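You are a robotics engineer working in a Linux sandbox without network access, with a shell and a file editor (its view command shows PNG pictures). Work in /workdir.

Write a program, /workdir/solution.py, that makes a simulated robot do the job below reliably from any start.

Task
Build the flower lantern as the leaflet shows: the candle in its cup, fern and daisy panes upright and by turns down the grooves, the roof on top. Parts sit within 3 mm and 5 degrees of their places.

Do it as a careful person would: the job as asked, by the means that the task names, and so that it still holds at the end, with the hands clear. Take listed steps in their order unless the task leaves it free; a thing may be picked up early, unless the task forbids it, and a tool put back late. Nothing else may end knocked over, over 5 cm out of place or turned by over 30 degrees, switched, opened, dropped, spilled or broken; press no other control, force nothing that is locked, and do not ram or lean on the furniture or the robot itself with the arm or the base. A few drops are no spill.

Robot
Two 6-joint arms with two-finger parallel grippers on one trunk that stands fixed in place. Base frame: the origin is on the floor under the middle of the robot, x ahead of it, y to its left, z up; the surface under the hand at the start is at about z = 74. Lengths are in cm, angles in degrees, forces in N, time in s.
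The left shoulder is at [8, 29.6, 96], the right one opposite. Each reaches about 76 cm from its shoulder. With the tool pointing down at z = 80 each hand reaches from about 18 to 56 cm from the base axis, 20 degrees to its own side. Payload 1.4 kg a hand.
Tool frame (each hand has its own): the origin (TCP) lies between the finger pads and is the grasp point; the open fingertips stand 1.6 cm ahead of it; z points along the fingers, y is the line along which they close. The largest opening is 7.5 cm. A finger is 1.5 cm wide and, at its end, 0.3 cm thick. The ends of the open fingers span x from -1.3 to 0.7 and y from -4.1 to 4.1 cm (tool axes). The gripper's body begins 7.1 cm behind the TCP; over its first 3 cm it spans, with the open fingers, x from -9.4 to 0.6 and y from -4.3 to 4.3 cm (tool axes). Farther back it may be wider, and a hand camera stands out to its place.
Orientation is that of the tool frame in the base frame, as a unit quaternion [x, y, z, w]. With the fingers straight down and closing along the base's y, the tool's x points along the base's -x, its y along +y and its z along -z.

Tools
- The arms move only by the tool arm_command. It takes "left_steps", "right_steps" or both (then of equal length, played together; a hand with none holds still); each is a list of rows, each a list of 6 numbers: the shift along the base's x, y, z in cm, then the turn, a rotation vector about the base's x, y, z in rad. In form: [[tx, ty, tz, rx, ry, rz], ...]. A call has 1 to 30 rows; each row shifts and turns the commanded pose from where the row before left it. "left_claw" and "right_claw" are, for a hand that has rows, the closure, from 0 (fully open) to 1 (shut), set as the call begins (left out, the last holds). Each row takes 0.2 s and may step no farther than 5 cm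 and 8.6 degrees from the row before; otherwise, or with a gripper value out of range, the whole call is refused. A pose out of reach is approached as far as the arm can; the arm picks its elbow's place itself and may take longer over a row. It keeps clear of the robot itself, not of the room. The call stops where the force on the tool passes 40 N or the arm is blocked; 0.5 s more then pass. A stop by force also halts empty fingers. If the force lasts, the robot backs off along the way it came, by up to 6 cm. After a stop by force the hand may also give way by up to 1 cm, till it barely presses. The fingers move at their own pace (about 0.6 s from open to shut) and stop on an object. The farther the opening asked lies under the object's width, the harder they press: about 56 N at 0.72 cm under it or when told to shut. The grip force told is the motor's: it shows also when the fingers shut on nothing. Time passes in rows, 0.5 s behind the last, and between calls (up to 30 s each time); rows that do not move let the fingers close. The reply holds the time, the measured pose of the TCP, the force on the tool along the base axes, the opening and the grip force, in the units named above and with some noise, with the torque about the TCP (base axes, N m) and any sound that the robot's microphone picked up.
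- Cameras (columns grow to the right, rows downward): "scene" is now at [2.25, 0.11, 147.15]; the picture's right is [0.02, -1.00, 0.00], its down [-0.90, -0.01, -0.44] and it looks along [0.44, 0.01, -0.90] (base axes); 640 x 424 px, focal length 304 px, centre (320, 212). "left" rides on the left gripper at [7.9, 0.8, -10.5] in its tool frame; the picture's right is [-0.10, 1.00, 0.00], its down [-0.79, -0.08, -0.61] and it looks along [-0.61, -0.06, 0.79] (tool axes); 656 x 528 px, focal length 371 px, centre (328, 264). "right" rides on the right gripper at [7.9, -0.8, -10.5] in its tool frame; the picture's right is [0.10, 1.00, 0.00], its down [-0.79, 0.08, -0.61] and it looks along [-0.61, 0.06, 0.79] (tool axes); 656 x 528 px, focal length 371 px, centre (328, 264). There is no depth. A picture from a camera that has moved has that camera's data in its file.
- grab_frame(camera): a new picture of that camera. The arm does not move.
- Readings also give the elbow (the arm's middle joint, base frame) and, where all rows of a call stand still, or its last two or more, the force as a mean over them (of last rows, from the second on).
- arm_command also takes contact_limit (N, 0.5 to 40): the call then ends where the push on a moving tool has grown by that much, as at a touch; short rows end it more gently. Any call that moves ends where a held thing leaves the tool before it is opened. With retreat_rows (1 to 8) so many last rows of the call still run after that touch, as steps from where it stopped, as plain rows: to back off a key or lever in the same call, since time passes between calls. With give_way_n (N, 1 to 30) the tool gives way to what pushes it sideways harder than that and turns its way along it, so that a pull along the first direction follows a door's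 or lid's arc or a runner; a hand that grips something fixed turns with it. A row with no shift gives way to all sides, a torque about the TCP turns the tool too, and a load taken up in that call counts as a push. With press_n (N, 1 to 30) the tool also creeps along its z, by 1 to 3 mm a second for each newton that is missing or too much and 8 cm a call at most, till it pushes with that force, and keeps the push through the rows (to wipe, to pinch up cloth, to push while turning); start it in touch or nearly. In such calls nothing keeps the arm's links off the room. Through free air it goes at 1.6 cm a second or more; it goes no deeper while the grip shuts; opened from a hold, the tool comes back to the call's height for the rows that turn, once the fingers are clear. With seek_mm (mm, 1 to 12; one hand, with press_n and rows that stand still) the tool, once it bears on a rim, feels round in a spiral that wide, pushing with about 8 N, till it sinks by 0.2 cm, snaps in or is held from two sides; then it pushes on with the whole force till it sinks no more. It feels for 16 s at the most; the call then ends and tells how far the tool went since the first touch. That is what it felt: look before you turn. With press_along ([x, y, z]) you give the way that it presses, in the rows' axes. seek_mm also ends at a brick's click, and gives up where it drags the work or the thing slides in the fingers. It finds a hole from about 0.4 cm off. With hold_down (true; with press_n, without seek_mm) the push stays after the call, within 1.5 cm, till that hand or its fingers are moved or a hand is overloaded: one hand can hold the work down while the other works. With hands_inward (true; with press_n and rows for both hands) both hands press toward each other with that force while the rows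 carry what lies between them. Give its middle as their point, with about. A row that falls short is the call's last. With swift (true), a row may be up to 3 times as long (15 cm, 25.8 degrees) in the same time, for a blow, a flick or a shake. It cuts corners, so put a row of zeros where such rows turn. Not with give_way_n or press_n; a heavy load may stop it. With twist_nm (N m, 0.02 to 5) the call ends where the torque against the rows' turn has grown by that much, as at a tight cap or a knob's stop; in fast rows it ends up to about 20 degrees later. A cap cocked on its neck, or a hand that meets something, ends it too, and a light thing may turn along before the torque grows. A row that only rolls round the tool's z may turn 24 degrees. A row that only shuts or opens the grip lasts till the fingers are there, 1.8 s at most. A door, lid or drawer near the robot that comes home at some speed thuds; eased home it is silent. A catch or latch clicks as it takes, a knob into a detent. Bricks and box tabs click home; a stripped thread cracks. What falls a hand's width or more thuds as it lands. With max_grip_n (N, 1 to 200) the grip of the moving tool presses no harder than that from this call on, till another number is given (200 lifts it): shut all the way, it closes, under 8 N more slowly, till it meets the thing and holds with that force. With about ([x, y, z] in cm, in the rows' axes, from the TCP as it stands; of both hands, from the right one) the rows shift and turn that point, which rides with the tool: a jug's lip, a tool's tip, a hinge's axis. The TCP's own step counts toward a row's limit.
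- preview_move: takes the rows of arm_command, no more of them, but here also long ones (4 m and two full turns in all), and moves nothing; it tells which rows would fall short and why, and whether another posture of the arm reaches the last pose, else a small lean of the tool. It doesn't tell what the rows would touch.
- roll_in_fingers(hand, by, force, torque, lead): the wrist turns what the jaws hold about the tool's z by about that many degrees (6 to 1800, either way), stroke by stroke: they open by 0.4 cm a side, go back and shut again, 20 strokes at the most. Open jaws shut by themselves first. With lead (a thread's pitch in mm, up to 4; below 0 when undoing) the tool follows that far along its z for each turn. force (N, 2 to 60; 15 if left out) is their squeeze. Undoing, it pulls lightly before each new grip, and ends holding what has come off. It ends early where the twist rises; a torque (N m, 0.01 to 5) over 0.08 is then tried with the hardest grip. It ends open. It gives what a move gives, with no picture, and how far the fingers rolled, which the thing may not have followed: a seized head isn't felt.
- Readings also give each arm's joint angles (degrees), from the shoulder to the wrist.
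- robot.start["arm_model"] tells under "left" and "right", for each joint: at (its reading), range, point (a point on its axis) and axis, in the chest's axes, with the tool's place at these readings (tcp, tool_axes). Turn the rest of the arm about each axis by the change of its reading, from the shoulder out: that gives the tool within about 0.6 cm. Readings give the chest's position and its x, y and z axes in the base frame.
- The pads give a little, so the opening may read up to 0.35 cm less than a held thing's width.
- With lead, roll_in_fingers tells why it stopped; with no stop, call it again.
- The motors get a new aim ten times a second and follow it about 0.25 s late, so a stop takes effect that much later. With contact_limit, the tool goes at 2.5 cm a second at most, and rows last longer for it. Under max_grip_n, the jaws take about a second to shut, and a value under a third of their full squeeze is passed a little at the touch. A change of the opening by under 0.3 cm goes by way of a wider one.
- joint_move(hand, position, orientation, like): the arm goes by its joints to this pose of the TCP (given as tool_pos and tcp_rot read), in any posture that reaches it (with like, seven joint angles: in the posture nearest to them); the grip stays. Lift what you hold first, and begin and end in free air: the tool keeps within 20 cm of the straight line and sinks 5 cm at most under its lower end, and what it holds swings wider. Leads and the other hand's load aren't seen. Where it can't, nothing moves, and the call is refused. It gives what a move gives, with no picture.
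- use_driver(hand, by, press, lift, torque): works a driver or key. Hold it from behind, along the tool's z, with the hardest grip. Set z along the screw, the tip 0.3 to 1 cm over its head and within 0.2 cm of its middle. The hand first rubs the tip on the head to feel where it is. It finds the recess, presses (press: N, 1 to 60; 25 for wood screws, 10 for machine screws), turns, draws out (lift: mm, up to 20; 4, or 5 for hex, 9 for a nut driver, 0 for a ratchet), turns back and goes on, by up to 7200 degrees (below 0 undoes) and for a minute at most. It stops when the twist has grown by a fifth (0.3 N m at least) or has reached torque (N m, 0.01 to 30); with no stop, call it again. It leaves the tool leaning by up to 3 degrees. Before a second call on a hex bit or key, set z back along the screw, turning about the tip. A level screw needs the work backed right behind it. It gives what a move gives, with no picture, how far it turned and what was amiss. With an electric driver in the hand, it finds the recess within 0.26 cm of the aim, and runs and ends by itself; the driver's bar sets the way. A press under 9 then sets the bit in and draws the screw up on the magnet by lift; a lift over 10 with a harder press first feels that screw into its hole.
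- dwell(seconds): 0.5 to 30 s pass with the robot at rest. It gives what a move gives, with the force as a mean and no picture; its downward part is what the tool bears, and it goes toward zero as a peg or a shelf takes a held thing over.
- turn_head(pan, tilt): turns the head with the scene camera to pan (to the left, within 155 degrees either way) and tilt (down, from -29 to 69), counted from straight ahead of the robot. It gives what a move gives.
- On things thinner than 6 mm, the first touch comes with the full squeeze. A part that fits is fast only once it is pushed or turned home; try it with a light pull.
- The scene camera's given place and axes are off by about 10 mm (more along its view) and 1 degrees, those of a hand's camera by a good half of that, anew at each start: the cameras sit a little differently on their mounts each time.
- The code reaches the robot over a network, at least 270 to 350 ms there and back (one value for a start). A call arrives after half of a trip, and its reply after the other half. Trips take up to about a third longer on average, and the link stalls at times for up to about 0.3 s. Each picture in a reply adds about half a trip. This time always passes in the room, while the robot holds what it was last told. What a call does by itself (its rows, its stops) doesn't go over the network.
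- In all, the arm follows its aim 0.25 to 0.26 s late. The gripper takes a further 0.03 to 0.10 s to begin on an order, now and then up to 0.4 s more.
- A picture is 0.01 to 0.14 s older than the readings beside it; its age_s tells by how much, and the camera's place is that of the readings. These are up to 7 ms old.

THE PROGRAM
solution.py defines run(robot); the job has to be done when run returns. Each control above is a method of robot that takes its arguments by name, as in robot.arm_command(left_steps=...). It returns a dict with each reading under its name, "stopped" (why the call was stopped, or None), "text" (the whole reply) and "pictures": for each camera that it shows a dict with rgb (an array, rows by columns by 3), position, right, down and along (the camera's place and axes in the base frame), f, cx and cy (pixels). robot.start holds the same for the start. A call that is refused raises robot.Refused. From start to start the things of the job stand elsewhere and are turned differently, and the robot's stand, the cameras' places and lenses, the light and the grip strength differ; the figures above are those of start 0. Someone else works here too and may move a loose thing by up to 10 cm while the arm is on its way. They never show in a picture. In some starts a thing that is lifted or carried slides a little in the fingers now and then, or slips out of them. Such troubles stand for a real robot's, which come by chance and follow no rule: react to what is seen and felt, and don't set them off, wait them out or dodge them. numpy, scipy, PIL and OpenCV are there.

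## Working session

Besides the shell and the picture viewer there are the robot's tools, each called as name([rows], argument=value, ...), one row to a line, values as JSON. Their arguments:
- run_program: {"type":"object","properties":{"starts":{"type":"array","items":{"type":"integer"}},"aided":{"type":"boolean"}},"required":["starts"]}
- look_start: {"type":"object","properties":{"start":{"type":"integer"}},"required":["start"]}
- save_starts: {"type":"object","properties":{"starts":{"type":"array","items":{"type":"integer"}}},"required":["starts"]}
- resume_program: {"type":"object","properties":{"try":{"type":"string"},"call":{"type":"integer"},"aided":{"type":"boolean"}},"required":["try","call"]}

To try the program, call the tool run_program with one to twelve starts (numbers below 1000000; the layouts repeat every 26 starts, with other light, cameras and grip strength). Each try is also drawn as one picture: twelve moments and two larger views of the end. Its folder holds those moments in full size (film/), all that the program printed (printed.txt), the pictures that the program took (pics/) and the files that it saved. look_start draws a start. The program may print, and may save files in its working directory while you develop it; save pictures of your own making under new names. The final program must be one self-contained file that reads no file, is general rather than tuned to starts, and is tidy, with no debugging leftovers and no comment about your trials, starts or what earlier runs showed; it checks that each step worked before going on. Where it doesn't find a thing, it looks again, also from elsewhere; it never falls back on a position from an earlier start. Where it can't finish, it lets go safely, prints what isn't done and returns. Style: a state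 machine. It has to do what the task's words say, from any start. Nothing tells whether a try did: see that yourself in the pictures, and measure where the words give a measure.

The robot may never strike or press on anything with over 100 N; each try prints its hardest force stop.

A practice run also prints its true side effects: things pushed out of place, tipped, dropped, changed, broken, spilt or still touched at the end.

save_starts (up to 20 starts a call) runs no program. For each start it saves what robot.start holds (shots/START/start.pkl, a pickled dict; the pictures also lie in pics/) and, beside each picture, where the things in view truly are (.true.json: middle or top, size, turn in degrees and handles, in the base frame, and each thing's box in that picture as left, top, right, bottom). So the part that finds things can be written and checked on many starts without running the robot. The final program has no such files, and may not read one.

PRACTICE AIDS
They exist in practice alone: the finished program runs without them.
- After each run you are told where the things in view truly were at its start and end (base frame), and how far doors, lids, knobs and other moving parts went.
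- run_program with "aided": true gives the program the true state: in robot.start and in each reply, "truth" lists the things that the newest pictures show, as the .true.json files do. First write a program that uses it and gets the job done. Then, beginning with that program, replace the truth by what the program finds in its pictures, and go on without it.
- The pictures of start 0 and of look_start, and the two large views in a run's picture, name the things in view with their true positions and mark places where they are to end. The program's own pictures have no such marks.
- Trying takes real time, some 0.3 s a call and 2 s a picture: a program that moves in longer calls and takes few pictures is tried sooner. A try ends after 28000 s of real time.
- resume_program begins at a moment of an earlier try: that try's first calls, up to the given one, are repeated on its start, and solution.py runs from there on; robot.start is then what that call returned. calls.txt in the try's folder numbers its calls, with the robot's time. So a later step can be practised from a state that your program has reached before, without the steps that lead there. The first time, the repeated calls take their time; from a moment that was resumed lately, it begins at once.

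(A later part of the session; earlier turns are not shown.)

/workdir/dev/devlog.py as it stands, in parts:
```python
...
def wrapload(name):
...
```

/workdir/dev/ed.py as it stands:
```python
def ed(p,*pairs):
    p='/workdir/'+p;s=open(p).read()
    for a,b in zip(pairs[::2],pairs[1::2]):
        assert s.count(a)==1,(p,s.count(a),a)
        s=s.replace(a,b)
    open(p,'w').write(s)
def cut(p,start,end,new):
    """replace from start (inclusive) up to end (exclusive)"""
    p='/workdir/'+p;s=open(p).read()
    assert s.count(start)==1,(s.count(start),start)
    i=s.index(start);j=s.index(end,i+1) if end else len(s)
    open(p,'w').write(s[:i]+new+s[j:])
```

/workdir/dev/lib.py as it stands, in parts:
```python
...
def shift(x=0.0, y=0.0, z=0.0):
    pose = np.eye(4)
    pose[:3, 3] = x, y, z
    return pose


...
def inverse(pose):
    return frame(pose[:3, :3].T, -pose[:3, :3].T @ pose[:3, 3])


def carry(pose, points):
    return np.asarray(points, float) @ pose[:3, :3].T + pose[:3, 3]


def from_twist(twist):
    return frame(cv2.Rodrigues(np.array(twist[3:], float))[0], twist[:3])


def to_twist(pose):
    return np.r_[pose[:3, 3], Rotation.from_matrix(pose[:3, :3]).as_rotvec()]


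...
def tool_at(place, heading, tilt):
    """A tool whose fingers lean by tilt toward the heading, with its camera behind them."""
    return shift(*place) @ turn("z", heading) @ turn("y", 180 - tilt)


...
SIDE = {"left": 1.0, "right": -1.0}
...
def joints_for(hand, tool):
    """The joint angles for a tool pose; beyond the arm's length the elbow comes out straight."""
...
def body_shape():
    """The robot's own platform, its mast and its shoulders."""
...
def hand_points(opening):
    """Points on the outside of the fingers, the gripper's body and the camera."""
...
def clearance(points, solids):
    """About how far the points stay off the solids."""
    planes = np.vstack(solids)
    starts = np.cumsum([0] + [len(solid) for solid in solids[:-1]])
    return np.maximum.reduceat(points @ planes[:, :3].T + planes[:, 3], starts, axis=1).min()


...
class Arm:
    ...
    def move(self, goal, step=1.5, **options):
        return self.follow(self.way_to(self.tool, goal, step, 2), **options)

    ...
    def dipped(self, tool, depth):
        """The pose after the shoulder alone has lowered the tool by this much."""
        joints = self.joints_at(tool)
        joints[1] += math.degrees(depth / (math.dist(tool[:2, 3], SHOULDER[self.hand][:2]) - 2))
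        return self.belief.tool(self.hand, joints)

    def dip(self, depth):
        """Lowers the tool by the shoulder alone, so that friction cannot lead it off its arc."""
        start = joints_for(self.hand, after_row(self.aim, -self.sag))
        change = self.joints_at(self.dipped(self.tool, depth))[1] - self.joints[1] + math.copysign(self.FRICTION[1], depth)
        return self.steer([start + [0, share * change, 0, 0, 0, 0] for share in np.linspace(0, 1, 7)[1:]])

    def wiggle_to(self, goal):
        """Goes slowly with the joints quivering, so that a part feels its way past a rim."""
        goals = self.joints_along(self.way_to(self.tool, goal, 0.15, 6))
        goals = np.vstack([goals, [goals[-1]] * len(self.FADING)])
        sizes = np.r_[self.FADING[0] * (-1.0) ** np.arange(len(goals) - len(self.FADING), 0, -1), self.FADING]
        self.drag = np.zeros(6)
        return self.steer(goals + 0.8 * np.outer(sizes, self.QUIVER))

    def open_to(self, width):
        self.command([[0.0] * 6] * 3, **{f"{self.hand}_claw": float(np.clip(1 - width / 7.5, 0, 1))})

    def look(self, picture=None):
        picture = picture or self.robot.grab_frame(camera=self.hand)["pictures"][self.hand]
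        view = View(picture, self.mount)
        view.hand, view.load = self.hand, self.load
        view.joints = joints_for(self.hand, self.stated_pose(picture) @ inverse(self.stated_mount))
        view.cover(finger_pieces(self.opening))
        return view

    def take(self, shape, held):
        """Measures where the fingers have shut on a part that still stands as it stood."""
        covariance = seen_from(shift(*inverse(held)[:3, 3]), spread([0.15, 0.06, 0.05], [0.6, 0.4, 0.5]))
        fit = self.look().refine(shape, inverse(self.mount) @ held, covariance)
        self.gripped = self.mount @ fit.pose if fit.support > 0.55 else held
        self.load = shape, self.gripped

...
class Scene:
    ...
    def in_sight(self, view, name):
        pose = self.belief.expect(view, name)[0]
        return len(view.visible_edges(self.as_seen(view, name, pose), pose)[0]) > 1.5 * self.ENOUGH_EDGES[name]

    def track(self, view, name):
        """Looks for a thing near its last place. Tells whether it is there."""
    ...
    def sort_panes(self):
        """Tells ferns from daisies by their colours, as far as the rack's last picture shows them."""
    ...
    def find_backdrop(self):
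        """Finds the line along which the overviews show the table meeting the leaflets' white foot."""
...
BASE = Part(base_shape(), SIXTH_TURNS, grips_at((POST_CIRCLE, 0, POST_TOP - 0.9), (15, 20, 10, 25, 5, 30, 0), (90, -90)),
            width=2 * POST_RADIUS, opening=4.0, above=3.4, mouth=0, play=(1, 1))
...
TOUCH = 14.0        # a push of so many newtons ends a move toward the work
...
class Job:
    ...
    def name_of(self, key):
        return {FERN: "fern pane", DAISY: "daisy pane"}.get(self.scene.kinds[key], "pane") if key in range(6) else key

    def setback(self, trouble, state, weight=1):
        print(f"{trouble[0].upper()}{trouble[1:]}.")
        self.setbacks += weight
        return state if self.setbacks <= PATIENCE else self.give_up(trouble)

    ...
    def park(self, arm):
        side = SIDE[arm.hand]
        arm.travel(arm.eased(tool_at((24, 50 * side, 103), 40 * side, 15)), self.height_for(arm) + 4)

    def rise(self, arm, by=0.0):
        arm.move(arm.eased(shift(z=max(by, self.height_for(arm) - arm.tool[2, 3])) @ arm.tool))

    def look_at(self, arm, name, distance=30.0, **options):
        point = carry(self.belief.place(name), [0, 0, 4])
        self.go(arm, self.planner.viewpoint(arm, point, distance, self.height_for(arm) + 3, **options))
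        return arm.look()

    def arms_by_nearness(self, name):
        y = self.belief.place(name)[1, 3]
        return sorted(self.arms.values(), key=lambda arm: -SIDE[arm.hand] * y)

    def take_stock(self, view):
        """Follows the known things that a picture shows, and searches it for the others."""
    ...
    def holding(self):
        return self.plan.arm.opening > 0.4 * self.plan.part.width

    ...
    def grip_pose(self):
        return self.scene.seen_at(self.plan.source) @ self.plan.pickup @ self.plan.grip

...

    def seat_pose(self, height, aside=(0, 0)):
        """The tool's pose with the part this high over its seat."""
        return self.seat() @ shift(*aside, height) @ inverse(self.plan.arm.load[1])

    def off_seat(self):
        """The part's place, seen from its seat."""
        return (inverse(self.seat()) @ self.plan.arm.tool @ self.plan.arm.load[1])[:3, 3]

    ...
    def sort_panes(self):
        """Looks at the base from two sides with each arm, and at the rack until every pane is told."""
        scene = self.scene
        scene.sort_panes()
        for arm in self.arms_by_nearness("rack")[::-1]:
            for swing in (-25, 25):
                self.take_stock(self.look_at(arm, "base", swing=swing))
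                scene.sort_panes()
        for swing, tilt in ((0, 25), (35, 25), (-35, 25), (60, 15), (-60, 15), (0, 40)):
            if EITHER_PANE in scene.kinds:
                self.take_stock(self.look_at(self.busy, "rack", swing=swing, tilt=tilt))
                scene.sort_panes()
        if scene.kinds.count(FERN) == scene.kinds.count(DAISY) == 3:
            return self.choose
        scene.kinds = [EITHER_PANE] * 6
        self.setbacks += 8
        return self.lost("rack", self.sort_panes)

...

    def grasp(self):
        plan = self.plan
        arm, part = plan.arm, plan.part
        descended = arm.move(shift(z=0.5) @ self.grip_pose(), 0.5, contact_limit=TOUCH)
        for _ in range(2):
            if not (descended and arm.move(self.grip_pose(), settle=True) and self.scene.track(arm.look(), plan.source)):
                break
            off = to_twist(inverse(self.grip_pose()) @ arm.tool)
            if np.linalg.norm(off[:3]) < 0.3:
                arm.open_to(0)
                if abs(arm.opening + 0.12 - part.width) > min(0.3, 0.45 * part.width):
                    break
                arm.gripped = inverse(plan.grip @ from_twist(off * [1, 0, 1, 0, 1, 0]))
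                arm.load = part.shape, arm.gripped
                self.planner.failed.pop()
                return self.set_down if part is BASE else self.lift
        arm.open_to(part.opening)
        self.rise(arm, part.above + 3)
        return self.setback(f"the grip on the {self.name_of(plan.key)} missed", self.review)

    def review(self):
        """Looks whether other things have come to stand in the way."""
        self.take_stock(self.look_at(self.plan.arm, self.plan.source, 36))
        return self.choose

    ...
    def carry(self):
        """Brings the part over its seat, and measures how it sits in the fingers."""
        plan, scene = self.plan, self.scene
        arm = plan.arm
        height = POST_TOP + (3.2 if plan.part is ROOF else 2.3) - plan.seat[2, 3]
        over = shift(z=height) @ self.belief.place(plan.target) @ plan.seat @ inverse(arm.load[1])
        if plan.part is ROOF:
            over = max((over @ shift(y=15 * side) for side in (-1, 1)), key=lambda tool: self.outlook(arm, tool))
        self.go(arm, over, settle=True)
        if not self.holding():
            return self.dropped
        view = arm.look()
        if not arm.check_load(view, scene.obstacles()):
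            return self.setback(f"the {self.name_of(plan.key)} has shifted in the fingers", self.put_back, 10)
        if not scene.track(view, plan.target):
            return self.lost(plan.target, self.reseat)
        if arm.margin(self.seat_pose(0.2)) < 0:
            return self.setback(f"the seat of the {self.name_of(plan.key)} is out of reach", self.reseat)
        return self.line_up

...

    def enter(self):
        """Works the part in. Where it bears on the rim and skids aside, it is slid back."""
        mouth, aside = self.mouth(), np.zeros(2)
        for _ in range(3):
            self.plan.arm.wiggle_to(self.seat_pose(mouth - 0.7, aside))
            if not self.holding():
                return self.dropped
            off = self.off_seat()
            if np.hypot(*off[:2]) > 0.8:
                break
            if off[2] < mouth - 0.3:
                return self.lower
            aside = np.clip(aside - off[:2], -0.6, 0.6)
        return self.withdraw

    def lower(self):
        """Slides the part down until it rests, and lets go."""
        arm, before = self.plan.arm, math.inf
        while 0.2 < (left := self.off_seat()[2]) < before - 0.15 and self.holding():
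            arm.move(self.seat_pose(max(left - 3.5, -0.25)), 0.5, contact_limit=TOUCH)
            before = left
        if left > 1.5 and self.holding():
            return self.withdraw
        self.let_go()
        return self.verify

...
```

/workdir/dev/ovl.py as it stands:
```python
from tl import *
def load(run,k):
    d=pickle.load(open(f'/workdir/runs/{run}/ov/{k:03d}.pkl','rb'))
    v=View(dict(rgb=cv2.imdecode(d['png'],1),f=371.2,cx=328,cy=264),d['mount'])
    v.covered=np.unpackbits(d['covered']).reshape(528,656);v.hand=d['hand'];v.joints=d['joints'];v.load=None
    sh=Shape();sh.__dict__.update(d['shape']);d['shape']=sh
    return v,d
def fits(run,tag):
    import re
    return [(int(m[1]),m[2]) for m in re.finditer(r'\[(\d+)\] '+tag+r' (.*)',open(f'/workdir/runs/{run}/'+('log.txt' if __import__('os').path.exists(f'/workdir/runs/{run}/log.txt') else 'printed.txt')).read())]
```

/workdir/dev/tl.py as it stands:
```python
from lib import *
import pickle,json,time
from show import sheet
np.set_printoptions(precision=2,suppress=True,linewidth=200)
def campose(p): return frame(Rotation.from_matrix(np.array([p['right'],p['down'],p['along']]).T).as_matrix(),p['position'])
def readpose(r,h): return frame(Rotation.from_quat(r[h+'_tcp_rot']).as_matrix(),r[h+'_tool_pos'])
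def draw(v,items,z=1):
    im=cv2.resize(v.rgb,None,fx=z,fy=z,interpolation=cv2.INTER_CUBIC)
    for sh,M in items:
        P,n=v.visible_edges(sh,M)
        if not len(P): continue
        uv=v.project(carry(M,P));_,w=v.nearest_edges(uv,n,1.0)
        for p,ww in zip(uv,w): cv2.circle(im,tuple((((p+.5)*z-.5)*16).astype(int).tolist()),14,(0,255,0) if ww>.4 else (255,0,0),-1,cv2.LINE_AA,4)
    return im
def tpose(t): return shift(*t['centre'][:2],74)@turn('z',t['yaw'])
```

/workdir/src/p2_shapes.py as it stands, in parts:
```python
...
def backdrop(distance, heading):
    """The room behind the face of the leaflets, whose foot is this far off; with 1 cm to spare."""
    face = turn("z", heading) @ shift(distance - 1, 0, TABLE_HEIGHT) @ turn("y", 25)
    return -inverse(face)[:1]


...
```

```bash
cd /workdir && cat src/p6_plan.py; cat dev/devlog.py dev/mk.sh dev/build.py dev/sumry.py dev/ed.py
```

```text
# ---------------------------------------------------------------------------- planning

@dataclass(eq=False)
class Part:
    """How one sort of part is gripped and set in."""

    shape: Shape
    turns: list         # that leave it as it is
    grips: list         # tool poses in the part's frame, the best first
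    width: float        # between the pads
    opening: float      # of the fingers as they come down over it
    above: float        # this far over the grip the fingertips clear the part
    mouth: float        # how far over its seat the part enters what guides it
    play: tuple         # how far off it may be there, along its x and y


def grips_at(point, tilts, headings=(0,)):
    return [tool_at(point, heading, tilt) for tilt in tilts for heading in headings]


CANDLE = Part(candle_shape(), [turn("z", 15 * k) for k in range(24)], grips_at((0, 0, 4.1), (23, 26, 20, 29)),
              width=2 * CANDLE_RADIUS, opening=5.4, above=4.6, mouth=0.8, play=(0.09, 0.09))
PANE = Part(held_pane_shape(), HALF_TURNS, grips_at((-0.9, 0, 9.0), (5, 10, 0, 15, -5, 20, 25)),
            width=PANE_THICKNESS, opening=3.0, above=3.4, mouth=POST_TOP - PLATE, play=(0.09, 0.055))
ROOF = Part(roof_shape(), SIXTH_TURNS, grips_at((0, 0, 4.8), (10, 15, 5, 20, 25, 30, 35), (0, 20, 40)),
            width=2 * KNOB_RADIUS, opening=5.5, above=3.0, mouth=POST_TOP - ROOF_SEAT, play=(0.09, 0.09))
BASE = Part(base_shape(), SIXTH_TURNS, grips_at((POST_CIRCLE, 0, POST_TOP - 0.9), (15, 20, 10, 25, 5, 30, 0), (90, -90)),
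            width=2 * POST_RADIUS, opening=4.0, above=3.4, mouth=0, play=(1, 1))
PARTS = {"candle": CANDLE, **dict.fromkeys(range(6), PANE), "roof": ROOF, "base": BASE}

USABLE, SAFE, EASY = 1.0, 3.0, 6.0      # margins to the joint limits, in degrees


@dataclass(eq=False)
class Transfer:
    """One part's way, by one arm, from where it rests to a seat."""

    key: object                 # the part's name, or a pane's number
    arm: Arm
    grip: np.ndarray
    source: str                 # the thing that it is taken from, which may be the part itself
    pickup: np.ndarray          # the part's pose on that thing
    margin: float               # to the joint limits; below 0 where the hand has no room
    merit: float
    target: str = "base"        # the thing that it goes onto, or the table
    seat: np.ndarray = None     # the part's pose on that
    groove: int = None

    @property
    def part(self):
        return PARTS[self.key]


def worth(transfers):
    return min((min(plan.margin, SAFE) for plan in transfers), default=SAFE), sum(plan.merit for plan in transfers)


def best_of(transfers):
    return max(transfers, key=lambda plan: worth([plan]))


class Planner:
    """Chooses arms, grips and places that are within reach and clear of the other things."""

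    def __init__(self, scene, arms):
        self.scene, self.arms = scene, arms
        self.failed = []        # arms and tool poses at which a grip did not work out
        self.blocked = []       # places on the table at which a thing could not be set down

    @staticmethod
    def rate(arm, tool, rise, opening, solids):
        """The margin and the merit of a tool pose that is come to from this far above."""
        margin, room = min(EASY, arm.margin(tool), arm.margin(shift(z=rise) @ tool)), 0.7
        if solids and margin > USABLE:
            room = min(room, clearance(carry(tool, hand_points(opening)), solids), arm.room(tool, opening))
        if room < 0.15:
            return -10.0, -20.0
        return margin, margin + 5 * room - abs(arm.joints_at(tool)[5]) / 100

    def pickups(self, key, grips=None):
        """For each arm and grip, the best way round to take a part."""
        part, (source, rest) = PARTS[key], self.scene.rests[key]
        grips = grips or part.grips
        thing, solids = self.scene.belief.place(source), self.scene.obstacles().solids

        def option(arm, rank, pose):
            tool = thing @ pose @ grips[rank]
            margin, merit = self.rate(arm, tool, part.above + 3, part.opening, solids)
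            failures = sum(arm is other and near(tool, tried, 2, 20) for other, tried in self.failed)
            return Transfer(key, arm, grips[rank], source, pose, margin, merit - 2 * rank / len(grips) - 3 * failures)

        plans = [best_of(option(arm, rank, rest @ turned) for turned in part.turns)
                 for arm in self.arms.values() for rank in range(len(grips))]
        return [plan for plan in plans if plan.margin > USABLE] or [best_of(plans)]

    def all_pickups(self):
        return {key: self.pickups(key) for key in self.scene.rests if key not in self.scene.seated}

    def best_seat(self, plan, thing, seats, solids):
        """The margin, the merit and the pose of the best of these seats on a thing."""
        rise = POST_TOP + 1.0 - seats[0][2, 3]
        return max(((*self.rate(plan.arm, shift(z=0.2) @ thing @ seat @ plan.grip, rise, plan.part.width + 1.0, solids),
                     seat) for seat in seats), key=lambda option: option[1])

    @staticmethod
    def seats_on_base(part, groove):
        if part is PANE:
            return [GROOVES[groove] @ half for half in HALF_TURNS]
        seat = turn("z", 30) @ shift(z=PLATE) if part is CANDLE else shift(z=ROOF_SEAT)
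        return [sixth @ seat for sixth in SIXTH_TURNS]

    def schedule(self, base, pickups, thorough=True):
        """The best transfers for all that is left, in the leaflet's order, with the base at this pose."""
        scene, seats = self.scene, {}
        solids = thorough and scene.obstacles("base").hide_behind(scene.shape("base"), base).solids

        def seated(plan, groove):
            index = plan.arm, id(plan.grip), groove
            if index not in seats:
                seats[index] = self.best_seat(plan, base, self.seats_on_base(plan.part, groove), solids)
            margin, merit, seat = seats[index]
            return replace(plan, margin=min(margin, plan.margin), merit=merit + plan.merit, seat=seat, groove=groove)

        @cache
        def best(key, groove=None):
            return best_of(seated(plan, groove) for plan in pickups[key])

        def panes_for(pattern):
            plans = []
            for kind in (FERN, DAISY):
                panes = [k for k in range(6) if k in pickups and scene.kinds[k] == kind]
                plans += max(([best(*pair) for pair in zip(panes, order)]
                              for order in itertools.permutations(scene.free_grooves(pattern, kind))), key=worth)
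            return plans

        candle, roof = ([best(key)] if key in pickups else [] for key in ("candle", "roof"))
        return candle + max(map(panes_for, scene.patterns()), key=worth) + roof

    def held_to(self, plan, target, seats, groove=None):
        """A transfer of the part in the hand to the best of these seats."""
        plan = replace(plan, grip=inverse(plan.arm.load[1]), target=target, groove=groove)
        thing = shift(z=TABLE_HEIGHT) if target == "table" else self.scene.belief.place(target)
        plan.margin, plan.merit, plan.seat = self.best_seat(plan, thing, seats, self.scene.obstacles().solids)
        return plan

    def reseat(self, plan):
        """The best seat on the base for the part in the hand."""
        scene = self.scene
        grooves = [None] if plan.part is not PANE else [
            k for pattern in scene.patterns() for k in scene.free_grooves(pattern, scene.kinds[plan.key])]
        return best_of(self.held_to(plan, "base", self.seats_on_base(plan.part, k), k) for k in grooves)

    def is_free(self, spot):
        return all(math.dist(spot[:2, 3], place[:2, 3]) > 4 for place in self.blocked)

    def put_back(self, plan):
        """A place where the part in the hand is safe: an empty pocket, or bare table near where it stood."""
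        scene = self.scene
        if plan.part is BASE:
            return replace(plan, seat=shift(z=-TABLE_HEIGHT) @ scene.belief.place("base") @ plan.pickup)
        if plan.part is PANE and "rack" in scene.belief.known:
            taken = [pose for thing, pose in scene.rests.values() if thing == "rack"]
            plan = self.held_to(plan, "rack", [pocket @ half for pocket in POCKETS for half in HALF_TURNS
                                               if not any(near(pocket, pose, 2, 360) for pose in taken)])
            if plan.margin > 0:
                return plan
        outline, solids = ring(12, 9.0 if plan.part is ROOF else 4.0, 0), scene.obstacles().solids
        x, y = scene.belief.place(plan.source)[:2, 3]
        spots = [shift(a, b) for a in np.arange(26, 46, 2.0) for b in np.arange(-36, 37, 2.0)]
        for spot in sorted(spots, key=lambda spot: math.hypot(spot[0, 3] - x, spot[1, 3] - y)):
            foot = carry(shift(z=TABLE_HEIGHT) @ spot, np.vstack([outline, outline / 2]))
            if self.is_free(spot) and clearance(foot + UP, solids) > 1 and scene.bare_table(foot):
                plan = self.held_to(plan, "table", [spot @ turned for turned in plan.part.turns])
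                if plan.margin > SAFE:
                    return plan
        return self.held_to(plan, "table", [shift(x, y) @ sixth for sixth in SIXTH_TURNS])

    def candle_move(self):
        """How to fetch a candle that stands too near the robot for the grip that sets it in."""
        return replace(best_of(self.pickups("candle", grips_at((0, 0, 3.6), (10, 0, -5, -10, -15)))), target="table")

    def base_move(self, pickups):
        """The shortest move of the base that brings all that is to come within easy reach."""
        base, others = self.scene.belief.place("base"), self.scene.obstacles("base").solids
        foot = np.vstack([ring(6, 8.3, 0), ring(6, 7.2, 0) @ turn("z", 30)[:3, :3]])
        outline = np.vstack([foot + UP, ring(6, 7.6, 10)])
        gap = min(1.0, clearance(carry(base, outline), others))
        moves = [(max(0, math.hypot(x, y) - 4.6) + math.hypot(x, y) / 2 + abs(yaw) / 12, shift(x, y) @ base @ turn("z", yaw))
                 for x in np.arange(-15, 4, 1.5) for y in np.arange(-15, 16, 1.5) for yaw in range(-24, 25, 12)]
        options = []
        for cost, goal in sorted(moves, key=lambda move: move[0]):
            if options and cost > options[0][0] + 2:
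                break
            way = (blend(base, goal, share) for share in (1, 0.7, 0.4))
            if not self.is_free(goal) or any(clearance(carry(pose, outline), others) < gap for pose in way):
                continue
            for thorough in (False, True):
                margin = min(plan.margin for plan in self.schedule(goal, pickups, thorough))
                if margin < SAFE + 0.8:
                    break
            else:
                plan = self.scene.bare_table(carry(goal, 1.1 * foot)) and self.base_grip(goal)
                if plan:
                    options.append((cost, margin, plan))
                    if margin >= EASY:
                        break
        return max(options, key=lambda option: option[1] - option[0])[2] if options else None

    def base_grip(self, goal):
        """How to take the base by a post and set it down at the goal."""
        base, own = self.scene.belief.place("base"), self.scene.shape("base").solids
        others, plans = self.scene.obstacles("base").solids, []
        for arm, sixth, (rank, grip) in itertools.product(self.arms.values(), SIXTH_TURNS, enumerate(BASE.grips)):
            if clearance(carry(sixth @ grip, hand_points(BASE.opening)), own) > 0.15:
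                margin, merit = min(self.rate(arm, pose @ sixth @ grip, BASE.above + 3, BASE.opening, others)
                                    for pose in (base, goal))
                merit -= 0.15 * rank + 3 * sum(near(base @ sixth @ grip, tried, 2, 20) for _, tried in self.failed)
                plans.append(Transfer("base", arm, grip, "base", sixth, margin, merit,
                                      "table", shift(z=-TABLE_HEIGHT) @ goal @ sixth))
        return max((plan for plan in plans if plan.margin > USABLE), key=lambda plan: plan.merit, default=None)

    @staticmethod
    def viewpoint(arm, point, distance, lowest, swing=0.0, tilt=15.0):
        """A tool pose from which the camera has the point above the fingertips."""
        options = []
        sight = arm.mount[:3, 3] + distance * np.array([-0.34, 0, 0.94])
        straight = heading_of(point - SHOULDER[arm.hand])
        for aside, lean in itertools.product(range(-45, 46, 15), range(-10, 56, 5)):
            tool = tool_at(point, straight + swing + aside, lean) @ shift(*-sight)
            tool[2, 3] = max(tool[2, 3], lowest)
            merit = min(arm.margin(tool), 4) + min(arm.room(tool, 7.5), 3) - abs(aside) / 30 - abs(lean - tilt) / 15
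            options.append((merit, tool))
        return arm.eased(max(options, key=lambda option: option[0])[1])


"""Dev only: wraps lib to log fits, states and truth."""
import lib,pickle,cv2,numpy as np,os,time,sys,json
from tl import draw
TR=[];N=[0];T0=time.time();LAST={}
def LOG(tag,view,name,fit,prior,shape,cov=None):
    N[0]+=1;os.makedirs('ov',exist_ok=True)
    d=lib.to_twist(lib.inverse(prior)@fit.pose)*[10,10,10,57.3,57.3,57.3]
    print(f'  [{N[0]}] {tag} {view.hand[0]} {name} s{fit.support:.2f} t{fit.tint:.2f} n{fit.count}',' '.join(f'{x:.1f}' for x in d))
    cv2.imwrite(f'ov/{N[0]:03d}.jpg',draw(view,[(shape,fit.pose)],2)[:,:,::-1],[1,85])
    pickle.dump(dict(tag=tag,name=name,png=cv2.imencode('.png',view.rgb)[1],covered=np.packbits(view.covered),hand=view.hand,joints=view.joints,mount=view.mount,pose=fit.pose,prior=prior,cov=cov,support=fit.support,
        shape=shape.__dict__,truth=LAST.get('truth')),open(f'ov/{N[0]:03d}.pkl','wb'))
_locate=lib.View.locate
def locate(self,shape,prior,cov,*a,**k):
    fit=_locate(self,shape,prior,cov,*a,**k);f=sys._getframe(1)
    LOG(f.f_code.co_name,self,f.f_locals.get('name',''),fit,prior,shape,cov);return fit
lib.View.locate=locate
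_search=lib.Scene.search
def search(self,view,name,*a,**k):
    ok=_search(self,view,name,*a,**k)
    if ok: LOG('search',view,name,LAST['fit'],LAST['fit'].pose,self.shape(name))
    else: print('  search',view.hand[0],name,'none')
    return ok
lib.Scene.search=search
def wrapload(name):
    f=getattr(lib.Arm,name)
    def g(self,*a):
        old=self.load[1] if self.load else a[1];V=[];rf=lib.View.refine
        def refine(v,*x,**k): fit=rf(v,*x,**k);V.append((v,fit));return fit
        lib.View.refine=refine
        try: r=f(self,*a)
        finally: lib.View.refine=rf
        now=lib.inverse(self.mount)@self.load[1];v,fit=min(V,key=lambda o:abs(o[1].pose-now).sum())
        LOG(name,v,'',fit,lib.inverse(self.mount)@old,self.load[0],self.gripped);return r
    setattr(lib.Arm,name,g)
wrapload('check_load')
_follow=lib.Arm.follow
def follow(self,path,settle=False,**k):
    ok=_follow(self,path,settle,**k);d=lib.row_between(path[-1],self.tool)*[10,10,10,57.3,57.3,57.3]
    if not ok or (settle and abs(d[:3]).max()>2.5): print('    move',ok,settle,d.round(1),'sag',(self.sag*[10,10,10,57.3,57.3,57.3]).round(1))
    return ok
lib.Arm.follow=follow
_note=lib.Scene.note
def note(self,view,name,fit): LAST['fit']=fit;return _note(self,view,name,fit)
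lib.Scene.note=note
_off=lib.Job.off_seat
def off(self):
    E=_off(self);d=lib.to_twist(lib.inverse(self.seat())@self.plan.arm.tool@self.plan.arm.load[1])*[10,10,10,57.3,57.3,57.3]
    print(f'   off {sys._getframe(1).f_code.co_name}',' '.join(f'{x:.1f}' for x in d),'F',self.plan.arm.force.round(0),'w',self.plan.arm.opening);return E
lib.Job.off_seat=off
def short(t): return f"{t['name']} {t['centre']} y{t['yaw']} t{t['tilt']}"
class Spy:
    def __init__(s,r): s.r=r;s.start=r.start;s.Refused=r.Refused;s.seen={};s.n=0;s.clock=0;s.see(r.start,True)
    def see(s,rep,quiet=False):
        T=rep.get('truth')
        if isinstance(T,dict): T=T.get('things',[t for v in T.values() if isinstance(v,list) for t in v])
        if not T: return
        LAST['truth']=T
        for t in T:
            if not any(w in t['name'] for w in('pane','lantern','candle')): continue
            old=s.seen.setdefault(t['name'],[])
            key=np.array([*t['centre'],t['tilt']/10])
            if not any(abs(key-o).max()<.15 for o in old):
                if not quiet: print('    TRUE',short(t))
                old.append(key)
    def __getattr__(s,name):
        def call(**k):
            rep=getattr(s.r,name)(**k);s.n+=1;s.clock=rep.get('clock',s.clock)
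            if rep.get('stopped'): print('    STOP',s.n,rep['stopped'])
            for line in rep.get('text','').split('\n'):
                if any(w in line.lower() for w in('sound','thud','click','microphone','heard')): print('    SOUND',s.n,line[:160])
            s.see(rep)
            if name=='arm_command' and 'truth' in rep:
                h='left' if 'left_steps' in k else 'right';TR.append((s.n,s.clock,h,rep[h+'_tool_pos'],rep[h+'_tcp_rot'],rep[h+'_grip_width'],rep[h+'_contact_force'],LAST.get('truth')));pickle.dump(TR,open('trace.pkl','wb'))
            return rep
        return call
def run(robot):
    import traceback
    out=sys.stdout;sys.stdout=open('log.txt','w',buffering=1)
    try: run2(robot)
    except Exception: traceback.print_exc(file=sys.stdout);print(traceback.format_exc()[-600:],file=out)
    finally:
        sys.stdout=out
        for l in open('log.txt'):
            if l[0].isalpha() and not l.split()[0].isupper() and not l.startswith('offsets'): print(l.rstrip()[:140])
def run2(robot):
    spy=Spy(robot);job=lib.Job(spy);state=job.wake
    if os.path.exists('/workdir/dev/hook.py'): exec(open('/workdir/dev/hook.py').read(),dict(job=job,lib=lib,spy=spy,np=np))
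    while state:
        if state.__name__=='approach':
            p=job.plan;print(f"PLAN {p.source} {p.arm.hand} key {p.key} groove {p.groove} tilt {lib.lean_of(p.grip@lib.turn('x',180)):.0f} margin {p.margin:.1f}")
        print(f'{state.__name__.upper()} call {spy.n} t{spy.clock:.0f} real{time.time()-T0:.0f}',flush=True)
        state=state()
    print('offsets',job.belief.mean[:18].round(1),'setbacks',job.setbacks)
#!/bin/bash
# dev build: solution.py runs lib through the logging wrapper
cd /workdir && python3 dev/build.py && cat > solution.py <<'F'
import sys; sys.path.append('/workdir/dev')
import devlog
def run(robot):
    devlog.run(robot)
F
python3 -c "
import sys;sys.path.insert(0,'/workdir/dev');import devlog"
import glob,sys
parts=sorted(glob.glob('/workdir/src/p*.py'))
src=''.join(open(p).read() for p in parts)
open('/workdir/dev/lib.py','w').write(src)
if 'final' in sys.argv: open('/workdir/solution.py','w').write(src.rstrip()+'\n')
import sys,re,glob
for pat in sys.argv[1:]:
  for r in sorted(glob.glob(f'/workdir/runs/{pat}*')):
    try: L=open(r+'/log.txt').read().split('\n')
    except OSError: continue
    out='';state='';held=None;ev=[];last={}
    for i,l in enumerate(L):
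        if l.startswith('PLAN'): w=l.split();out+=f' {w[1][0]}{w[2][0]}{w[8]}:';held={'candle':'candle','roof':'roof','base':'base'}.get(w[4],'pane')
        elif re.match(r'[A-Z_]+ call',l):
            state=l.split()[0];t=l.split()[3];real=l.split()[4];out+=dict(WITHDRAW='w',LOWER='L',SURVEY='S',PUT_BACK='P',REVIEW='R',DROPPED='D',SET_DOWN='T').get(state,'')
        elif 'off enter' in l: out+='.'
        elif l[:1].isupper(): ev.append(f'{i}:{l[:70]}')
        elif 'check_load' in l:
            w=l.split()
            if float(w[-4])<-2 or float(w[3][1:])<.66: ev.append(f'{i}:slide {held} {w[3]} x{w[-6]} z{w[-4]} r{w[-2]}')
        elif 'STOP' in l: ev.append(f'{i}:{state} stop '+l.split('): ')[-1][:30])
        elif 'TRUE' in l:
            inhand=state in('LIFT','CARRY','LINE_UP','ENTER','LOWER','WITHDRAW','SET_DOWN') and held in l
            if not inhand and not(held=='base' and state=='SET_DOWN') and 'pane [' not in l: ev.append(f'{i}:{state} {l.strip()[5:]}')
    print(r.split('/')[-1],t,real,out);[print('     ',e) for e in ev[:14] if 'is built' not in e]
def ed(p,*pairs):
    p='/workdir/'+p;s=open(p).read()
    for a,b in zip(pairs[::2],pairs[1::2]):
        assert s.count(a)==1,(p,s.count(a),a)
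        s=s.replace(a,b)
    open(p,'w').write(s)
def cut(p,start,end,new):
    """replace from start (inclusive) up to end (exclusive)"""
    p='/workdir/'+p;s=open(p).read()
    assert s.count(start)==1,(s.count(start),start)
    i=s.index(start);j=s.index(end,i+1) if end else len(s)
    open(p,'w').write(s[:i]+new+s[j:])
```

```bash
cd /workdir/dev && export OMP_NUM_THREADS=1 OPENBLAS_NUM_THREADS=1 && cat > /tmp/e1.py <<'E'
import sys;sys.path.insert(0,'/workdir/dev')
from ed import *
P='src/p7_job.py'
ed(P,'tool_at((24, 50 * side, 103), 40 * side, 15)','tool_at((20, 46 * side, 104), 45 * side, 10)',
'''        scene.sort_panes()
        for arm in self.arms_by_nearness("rack")[::-1]:
            for swing in (-25, 25):
                self.take_stock(self.look_at(arm, "base", swing=swing))
                scene.sort_panes()
''','''        scene.sort_panes()
        scene.find_backdrop()
        for arm in self.arms_by_nearness("rack")[::-1]:
            for swing in (-25, 25):
                self.take_stock(self.look_at(arm, "base", swing=swing))
                scene.sort_panes()
            scene.find_backdrop()
''')
cut(P,'    def grasp(self):','    def review(self):','''    def grasp(self):
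        plan, scene = self.plan, self.scene
        arm, part = plan.arm, plan.part
        descended = arm.move(shift(z=0.5) @ self.grip_pose(), 0.5, contact_limit=TOUCH)
        for _ in range(3):
            if not (descended and arm.move(self.grip_pose(), settle=True)):
                break
            view = arm.look()
            if not scene.track(view, plan.source) and scene.in_sight(view, plan.source):
                break
            off = to_twist(inverse(self.grip_pose()) @ arm.tool)
            if np.linalg.norm(off[:3]) < 0.3:
                arm.open_to(0)
                if abs(arm.opening + 0.12 - part.width) > min(0.3, 0.45 * part.width):
                    break
                arm.take(part.shape, inverse(plan.grip @ from_twist(off * [1, 0, 1, 0, 1, 0])))
                self.planner.failed.pop()
                return self.set_down if part is BASE else self.lift
        arm.open_to(part.opening)
        self.rise(arm, part.above + 3)
        return self.setback(f"the grip on the {self.name_of(plan.key)} missed", self.review)

''')
cut(P,'    def enter(self):','    def lower(self):','''    def enter(self):
        """Steadies the part over the mouth and dips it in. Where it meets the rim, it is wiggled."""
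        arm, mouth = self.plan.arm, self.mouth()
        over = arm.dipped(self.seat_pose(mouth), -0.35)
        for _ in range(4):
            arm.move(over, settle=True)
            astray = (inverse(over @ arm.load[1]) @ arm.tool @ arm.load[1])[:2, 3]
            if (abs(astray) < self.plan.part.play).all():
                break
        arm.dip(self.off_seat()[2] - mouth + 0.6)
        if self.off_seat()[2] > mouth - 0.3 and self.holding():
            arm.wiggle_to(self.seat_pose(mouth - 0.7))
        if not self.holding():
            return self.dropped
        off = self.off_seat()
        return self.lower if off[2] < mouth - 0.3 and np.hypot(*off[:2]) < 0.8 else self.withdraw

''')
ed(P,'''            arm.move(self.seat_pose(max(left - 3.5, -0.25)), 0.5, contact_limit=TOUCH)
''','''            step = 3.5 if before < math.inf else 1.2
            arm.move(self.seat_pose(max(left - step, -0.25)), 0.5, contact_limit=TOUCH)
''',
'''    def seat_pose(self, height, aside=(0, 0)):''','''    def seat_pose(self, height):''',
'''shift(*aside, height)''','''shift(z=height)''')
ed('dev/devlog.py',"wrapload('check_load')","wrapload('check_load');wrapload('take')")
E
python3 /tmp/e1.py && bash mk.sh && cat t7.py && python3 - <<'E'
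import sys;sys.path.insert(0,'/workdir/dev')
from lib import *
for h in SIDE:
  s=SIDE[h]
  for p,hd,t in(((24,50,103),40,15),((20,46,104),45,10),((20,46,104),45,5),((19,45,104),45,10)):
    T=tool_at((p[0],p[1]*s,p[2]),hd*s,t);print(h,p,joints_for(h,T).round(0),round(clearance(carry(T,hand_points(7.5)),body_shape().solids),1))
E
```

```text
from tl import *
import sys
class R: pass
def setup(s):
    r=R();r.start=pickle.load(open(f'/workdir/shots/{s}/start.pkl','rb'))
    T=[t for c in('scene','left','right') for t in json.load(open(f'/workdir/shots/{s}/pics/000_{c}.true.json'))['things']]
    g=lambda n:([t for t in T if t['name']==n]+[None])[0]
    sc=Scene();B=sc.belief;arms={h:Arm(r,h,B) for h in SIDE};pl=Planner(sc,arms)
    P=list({tuple(t['centre']):t for t in T if t['name'].endswith('pane')}.values())
    rk=g('pane stand') or dict(centre=np.mean([p['centre'] for p in P],0),yaw=P[0]['yaw'])
    for n,t in(('base',g('lantern base')),('rack',rk),('candle',g('battery candle')),('roof',g('lantern roof'))): B.put(n,tpose(t))
    sc.kinds=[FERN if min(P,key=lambda p:np.hypot(*(p['centre'][:2]-(B.place('rack')@k)[:2,3])))['name'][0]=='f' else DAISY for k in POCKETS]
    return sc,arms,pl
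d=lambda p:f"{p.arm.hand[0]}{math.degrees(math.atan2(math.hypot(*p.grip[:2,2])*np.sign(p.grip[0,2]+1e-3*(p.part is not PANE)*99),-p.grip[2,2])):.0f}/{p.margin:.0f}/{p.merit:.0f}"
if __name__=='__main__':
  for s in range(int(sys.argv[1]),26,2):
    sc,arms,pl=setup(s);B=sc.belief;t0=time.time()
    S=pl.schedule(B.place('base'),pl.all_pickups())
    line=f'{s:2d} c{B.place("candle")[:2,3]} h{heading_of(-(B.place("candle")@S[0].pickup@S[0].grip)[:3,0]):.0f} '+d(S[0]);line+=' ASIDE '+d(pl.candle_move()) if S[0].margin<3 else '';B.known.discard('candle');sc.seated['candle']=None;sc.rests['candle']='base',S[0].seat
    G=pl.all_pickups();S=pl.schedule(B.place('base'),G);e=min(p.margin for p in S);line+=f' e{e:.0f}'
    if e<SAFE:
        m=pl.base_move(G)
        if m is None: line+=' NOMOVE'
        else:
            goal=shift(z=74)@m.seat@inverse(m.pickup)
            line+=f" move {m.arm.hand[0]} {(goal-B.place('base'))[:2,3]} {heading_of((inverse(B.place('base'))@goal)[:3,0]):.0f}";B.put('base',goal);S=pl.schedule(goal,G)
    print(line,*map(d,S),f'{time.time()-t0:.0f}s',flush=True)
left (24, 50, 103) [-48.  -4.  96.  73.  88.  -8.] 7.8
left (20, 46, 104) [-49. -11. 100.  81.  89.  -4.] 10.0
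left (20, 46, 104) [-48.  -6.  96.  85.  90.  -3.] 11.0
left (19, 45, 104) [-49. -14. 102.  82.  89.  -4.] 10.0
right (24, 50, 103) [-48.  -4.  96.  73.  88.  -8.] 7.8
right (20, 46, 104) [-49. -11. 100.  81.  89.  -4.] 10.0
right (20, 46, 104) [-48.  -6.  96.  85.  90.  -3.] 11.0
right (19, 45, 104) [-49. -14. 102.  82.  89.  -4.] 10.0
```

```bash
cd /workdir/dev && export OMP_NUM_THREADS=1 OPENBLAS_NUM_THREADS=1 && python3 - <<'E'
import json
for s in (0,23,11):
  for t in json.load(open(f'/workdir/shots/{s}/pics/000_scene.true.json'))['things']:
    if 'leaf' in t['name']: print(s,t)
E
cat ovv.py
```

```text
0 {'name': 'leaflet', 'centre': [59.0, -0.9, 87.3], 'size': [42.0, 19.3, 26.5], 'yaw': -90.0, 'tilt': 0, 'foot_top_z': [74.0, 100.5], 'box': [237, 64, 419, 182]}
23 {'name': 'leaflet', 'centre': [64.1, 13.7, 87.3], 'size': [42.0, 19.3, 26.5], 'yaw': -46.0, 'tilt': 0, 'foot_top_z': [74.0, 100.5], 'box': [360, 53, 597, 314]}
23 {'name': 'leaflet', 'centre': [19.6, 57.7, 87.3], 'size': [42.0, 19.3, 26.5], 'yaw': -45.0, 'tilt': 0, 'foot_top_z': [74.0, 100.5], 'box': [260, 0, 381, 117]}
11 {'name': 'leaflet', 'centre': [54.9, 7.1, 87.3], 'size': [42.0, 19.3, 26.5], 'yaw': -89.0, 'tilt': 0, 'foot_top_z': [74.0, 100.5], 'box': [19, 109, 265, 335]}
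import sys,re,glob;sys.path.insert(0,'/workdir/dev')
from ovl import *
def overviews(run):
    s=open(f'/workdir/runs/{run}/log.txt').read();o=np.array(re.search(r'offsets \[(.*?)\]',s,re.S)[1].split(),float)
    sc=Scene();sc.belief.mean[:18]=o;seen=set();truth=None
    for m in re.finditer(r'\[(\d+)\]',s[:s.index('CHOOSE')]):
        v,d=load(run,int(m[1]));key=tuple(v.joints.round(2))
        for t in d['truth'] or []:
            if t['name']=='leaflet': truth=t
        if key not in seen: seen.add(key);sc.overviews.append(v)
    sc.overviews=sc.overviews[-8:]
    return sc,truth
```

```bash
cd /workdir/dev && export OMP_NUM_THREADS=1 OPENBLAS_NUM_THREADS=1 && python3 - <<'E'
from ed import *
ed('dev/t7.py',"    sc.kinds=[","""    lf=g('leaflet');hd=lf['yaw']+90;B.backdrop=backdrop(np.dot(lf['centre'][:2],[math.cos(math.radians(hd)),math.sin(math.radians(hd))])-9.65,hd)
    sc.kinds=[""")
E
(python3 t7.py 0 > /tmp/t70.txt 2>&1 &  python3 t7.py 1 > /tmp/t71.txt 2>&1; wait); cat /tmp/t70.txt /tmp/t71.txt | sort -n
```

```text
                       ~~^^^^^^^
                       ~~^^^^^^^
               ~~~~~^^^
               ~~~~~^^^
    lf=g('leaflet');hd=lf['yaw']+90;B.backdrop=backdrop(np.dot(lf['centre'][:2],[math.cos(math.radians(hd)),math.sin(math.radians(hd))])-9.65,hd)
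    lf=g('leaflet');hd=lf['yaw']+90;B.backdrop=backdrop(np.dot(lf['centre'][:2],[math.cos(math.radians(hd)),math.sin(math.radians(hd))])-9.65,hd)
    sc,arms,pl=setup(s);B=sc.belief;t0=time.time()
    sc,arms,pl=setup(s);B=sc.belief;t0=time.time()
  File "/workdir/dev/t7.py", line 12, in setup
  File "/workdir/dev/t7.py", line 12, in setup
  File "/workdir/dev/t7.py", line 18, in <module>
  File "/workdir/dev/t7.py", line 18, in <module>
 0 c[26.2 -2.6] h68 r23/6/19 e6 l5/6/17 l25/6/16 l15/6/17 r25/6/17 l5/6/17 l10/6/18 r10/6/18 3s
Traceback (most recent call last):
Traceback (most recent call last):
TypeError: 'NoneType' object is not subscriptable
TypeError: 'NoneType' object is not subscriptable
 1 c[ 27.9 -14.5] h-59 l23/6/19 e6 l5/6/17 l15/6/17 l15/6/17 r20/6/17 l5/6/18 l5/6/18 r10/6/18 3s
 2 c[29.5 -8.1] h-57 l23/6/19 e-9 move l [-1.5  1.5] -12 l5/6/18 l25/6/16 l10/6/18 l10/6/18 l5/6/18 l25/6/16 r15/6/17 7s
 3 c[23.1 11.4] h79 r23/6/19 e6 l5/6/18 l5/6/18 l10/6/17 l5/6/17 l10/6/18 l5/6/18 r15/6/17 3s
 4 c[24.1 -4.3] h89 r23/6/19 e6 l5/6/18 l5/6/18 l5/6/18 l5/6/17 l5/6/18 l5/6/18 r15/6/17 3s
 5 c[ 32.8 -25.7] h24 r23/6/19 e6 l10/6/18 r10/6/18 l20/6/17 r5/6/18 l10/6/18 l20/6/17 r10/6/18 3s
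 6 c[ 30.6 -15.4] h-65 l23/6/19 e6 l5/6/18 l5/6/17 l10/6/17 l5/6/18 l5/6/18 l25/6/15 r15/6/17 2s
 7 c[ 31.8 -17.5] h-67 l23/6/19 e-9 move l [-4.5  6. ] -12 l5/6/18 l25/6/16 l5/6/18 l20/6/17 l5/6/18 l10/6/18 r10/6/18 15s
 8 c[30.5 -1.4] h-63 l23/6/19 e-9 move l [-3.   1.5] -0 l5/6/17 l20/6/16 l10/6/18 l5/6/18 l5/6/17 l25/6/15 r15/6/17 6s
 9 c[ 25.5 -19.9] h-76 l23/6/19 e-9 move l [-3.   1.5] -0 l5/6/17 l25/6/16 l15/6/17 r20/6/17 l5/6/18 l10/6/18 r10/6/18 5s
11 c[22.5  7. ] h94 r23/6/16 e6 l5/6/18 l5/6/18 l5/6/18 l5/6/18 l5/6/18 l5/6/18 l10/6/18 4s
```

```bash
cd /workdir/dev && export OMP_NUM_THREADS=1 OPENBLAS_NUM_THREADS=1 && python3 - <<'E'
from ed import *
ed('dev/t7.py',"lf=g('leaflet');","lf=g('leaflet') or dict(yaw=-90,centre=[g('lantern base')['centre'][0]+19,0]);")
E
(python3 t7.py 0 > /tmp/t70.txt 2>&1 &  python3 t7.py 1 > /tmp/t71.txt 2>&1; wait); cat /tmp/t70.txt /tmp/t71.txt | sort -n | tail -16
```

```text
10 c[35.  -4.1] h-46 l23/6/19 e-9 move l [-3.   1.5] -0 l5/6/17 l10/6/18 l25/6/15 l5/6/17 l10/6/18 l25/6/15 r25/6/17 6s
11 c[22.5  7. ] h94 r23/6/16 e6 l5/6/18 l5/6/18 l5/6/18 l5/6/18 l5/6/18 l5/6/18 l10/6/18 5s
12 c[ 24.9 -12. ] h-74 l23/6/19 e4 l5/6/17 r25/4/15 l15/6/17 r20/6/17 l5/6/17 l15/6/17 r10/6/18 3s
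13 c[34.4 -0.9] h50 r23/6/19 e-9 move r [-4.5  3. ] 24 l5/6/17 l25/6/16 l25/6/16 r25/6/16 l10/6/18 l10/6/18 r10/6/18 15s
14 c[ 24.1 -24.2] h80 r23/6/18 e6 r10/6/18 l10/6/18 l10/6/18 r5/6/18 r15/6/18 r5/6/18 r10/6/18 3s
15 c[ 20.5 -28.4] h39 r29/0/11 ASIDE r-15/6/7 e6 r15/6/17 r10/6/18 l5/6/17 r10/6/18 l10/6/18 l10/6/18 r10/6/18 3s
16 c[ 24.5 -13.7] h-85 l23/6/19 e3 move l [0. 0.] -12 l5/6/18 l5/6/18 l15/6/17 l5/6/17 l5/6/18 l10/6/17 r10/6/18 12s
17 c[ 28.8 -13.4] h-66 l23/6/19 e4 l5/6/17 l10/6/18 l5/6/18 l5/6/18 l5/6/18 l25/4/13 r10/6/18 3s
18 c[ 27.9 -26.7] h61 r23/6/18 e6 r15/6/18 r10/6/18 l15/6/17 r10/6/18 l5/6/18 l10/6/18 r10/6/18 4s
19 c[ 20.5 -25.6] h48 r29/1/12 ASIDE r-15/6/7 e6 r10/6/18 r5/6/18 l15/6/17 r5/6/18 r10/6/18 r5/6/18 r10/6/18 4s
20 c[ 36.4 -18.8] h24 r23/6/19 e-10 move r [-7.5  4.5] -24 l5/6/18 l25/6/16 l10/6/18 l10/6/18 l5/6/17 l25/6/16 r10/6/18 23s
21 c[25.5 -8.6] h79 r23/6/19 e6 l5/6/18 l5/6/17 l5/6/18 l5/6/18 l5/6/18 l5/6/18 r10/6/18 4s
22 c[ 33.7 -23.6] h11 r23/6/19 e6 l5/6/17 r20/6/17 l20/6/17 r10/6/18 l10/6/18 l10/6/18 r10/6/18 2s
23 c[ 49.4 -21. ] h15 r23/6/19 e0 move l [-1.5  0. ] -0 r25/6/16 l25/6/17 l15/6/17 r10/6/18 l15/6/17 l25/6/17 r35/6/16 4s
24 c[25.3  0.7] h78 r23/6/19 e6 l5/6/18 l5/6/17 l20/6/16 l5/6/17 l5/6/18 l15/6/17 r20/6/17 4s
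25 c[28.2 -9.3] h-93 l23/6/18 e6 r15/6/17 r10/6/18 l25/6/16 r10/6/18 l15/6/17 l15/6/17 r10/6/18 4s
```

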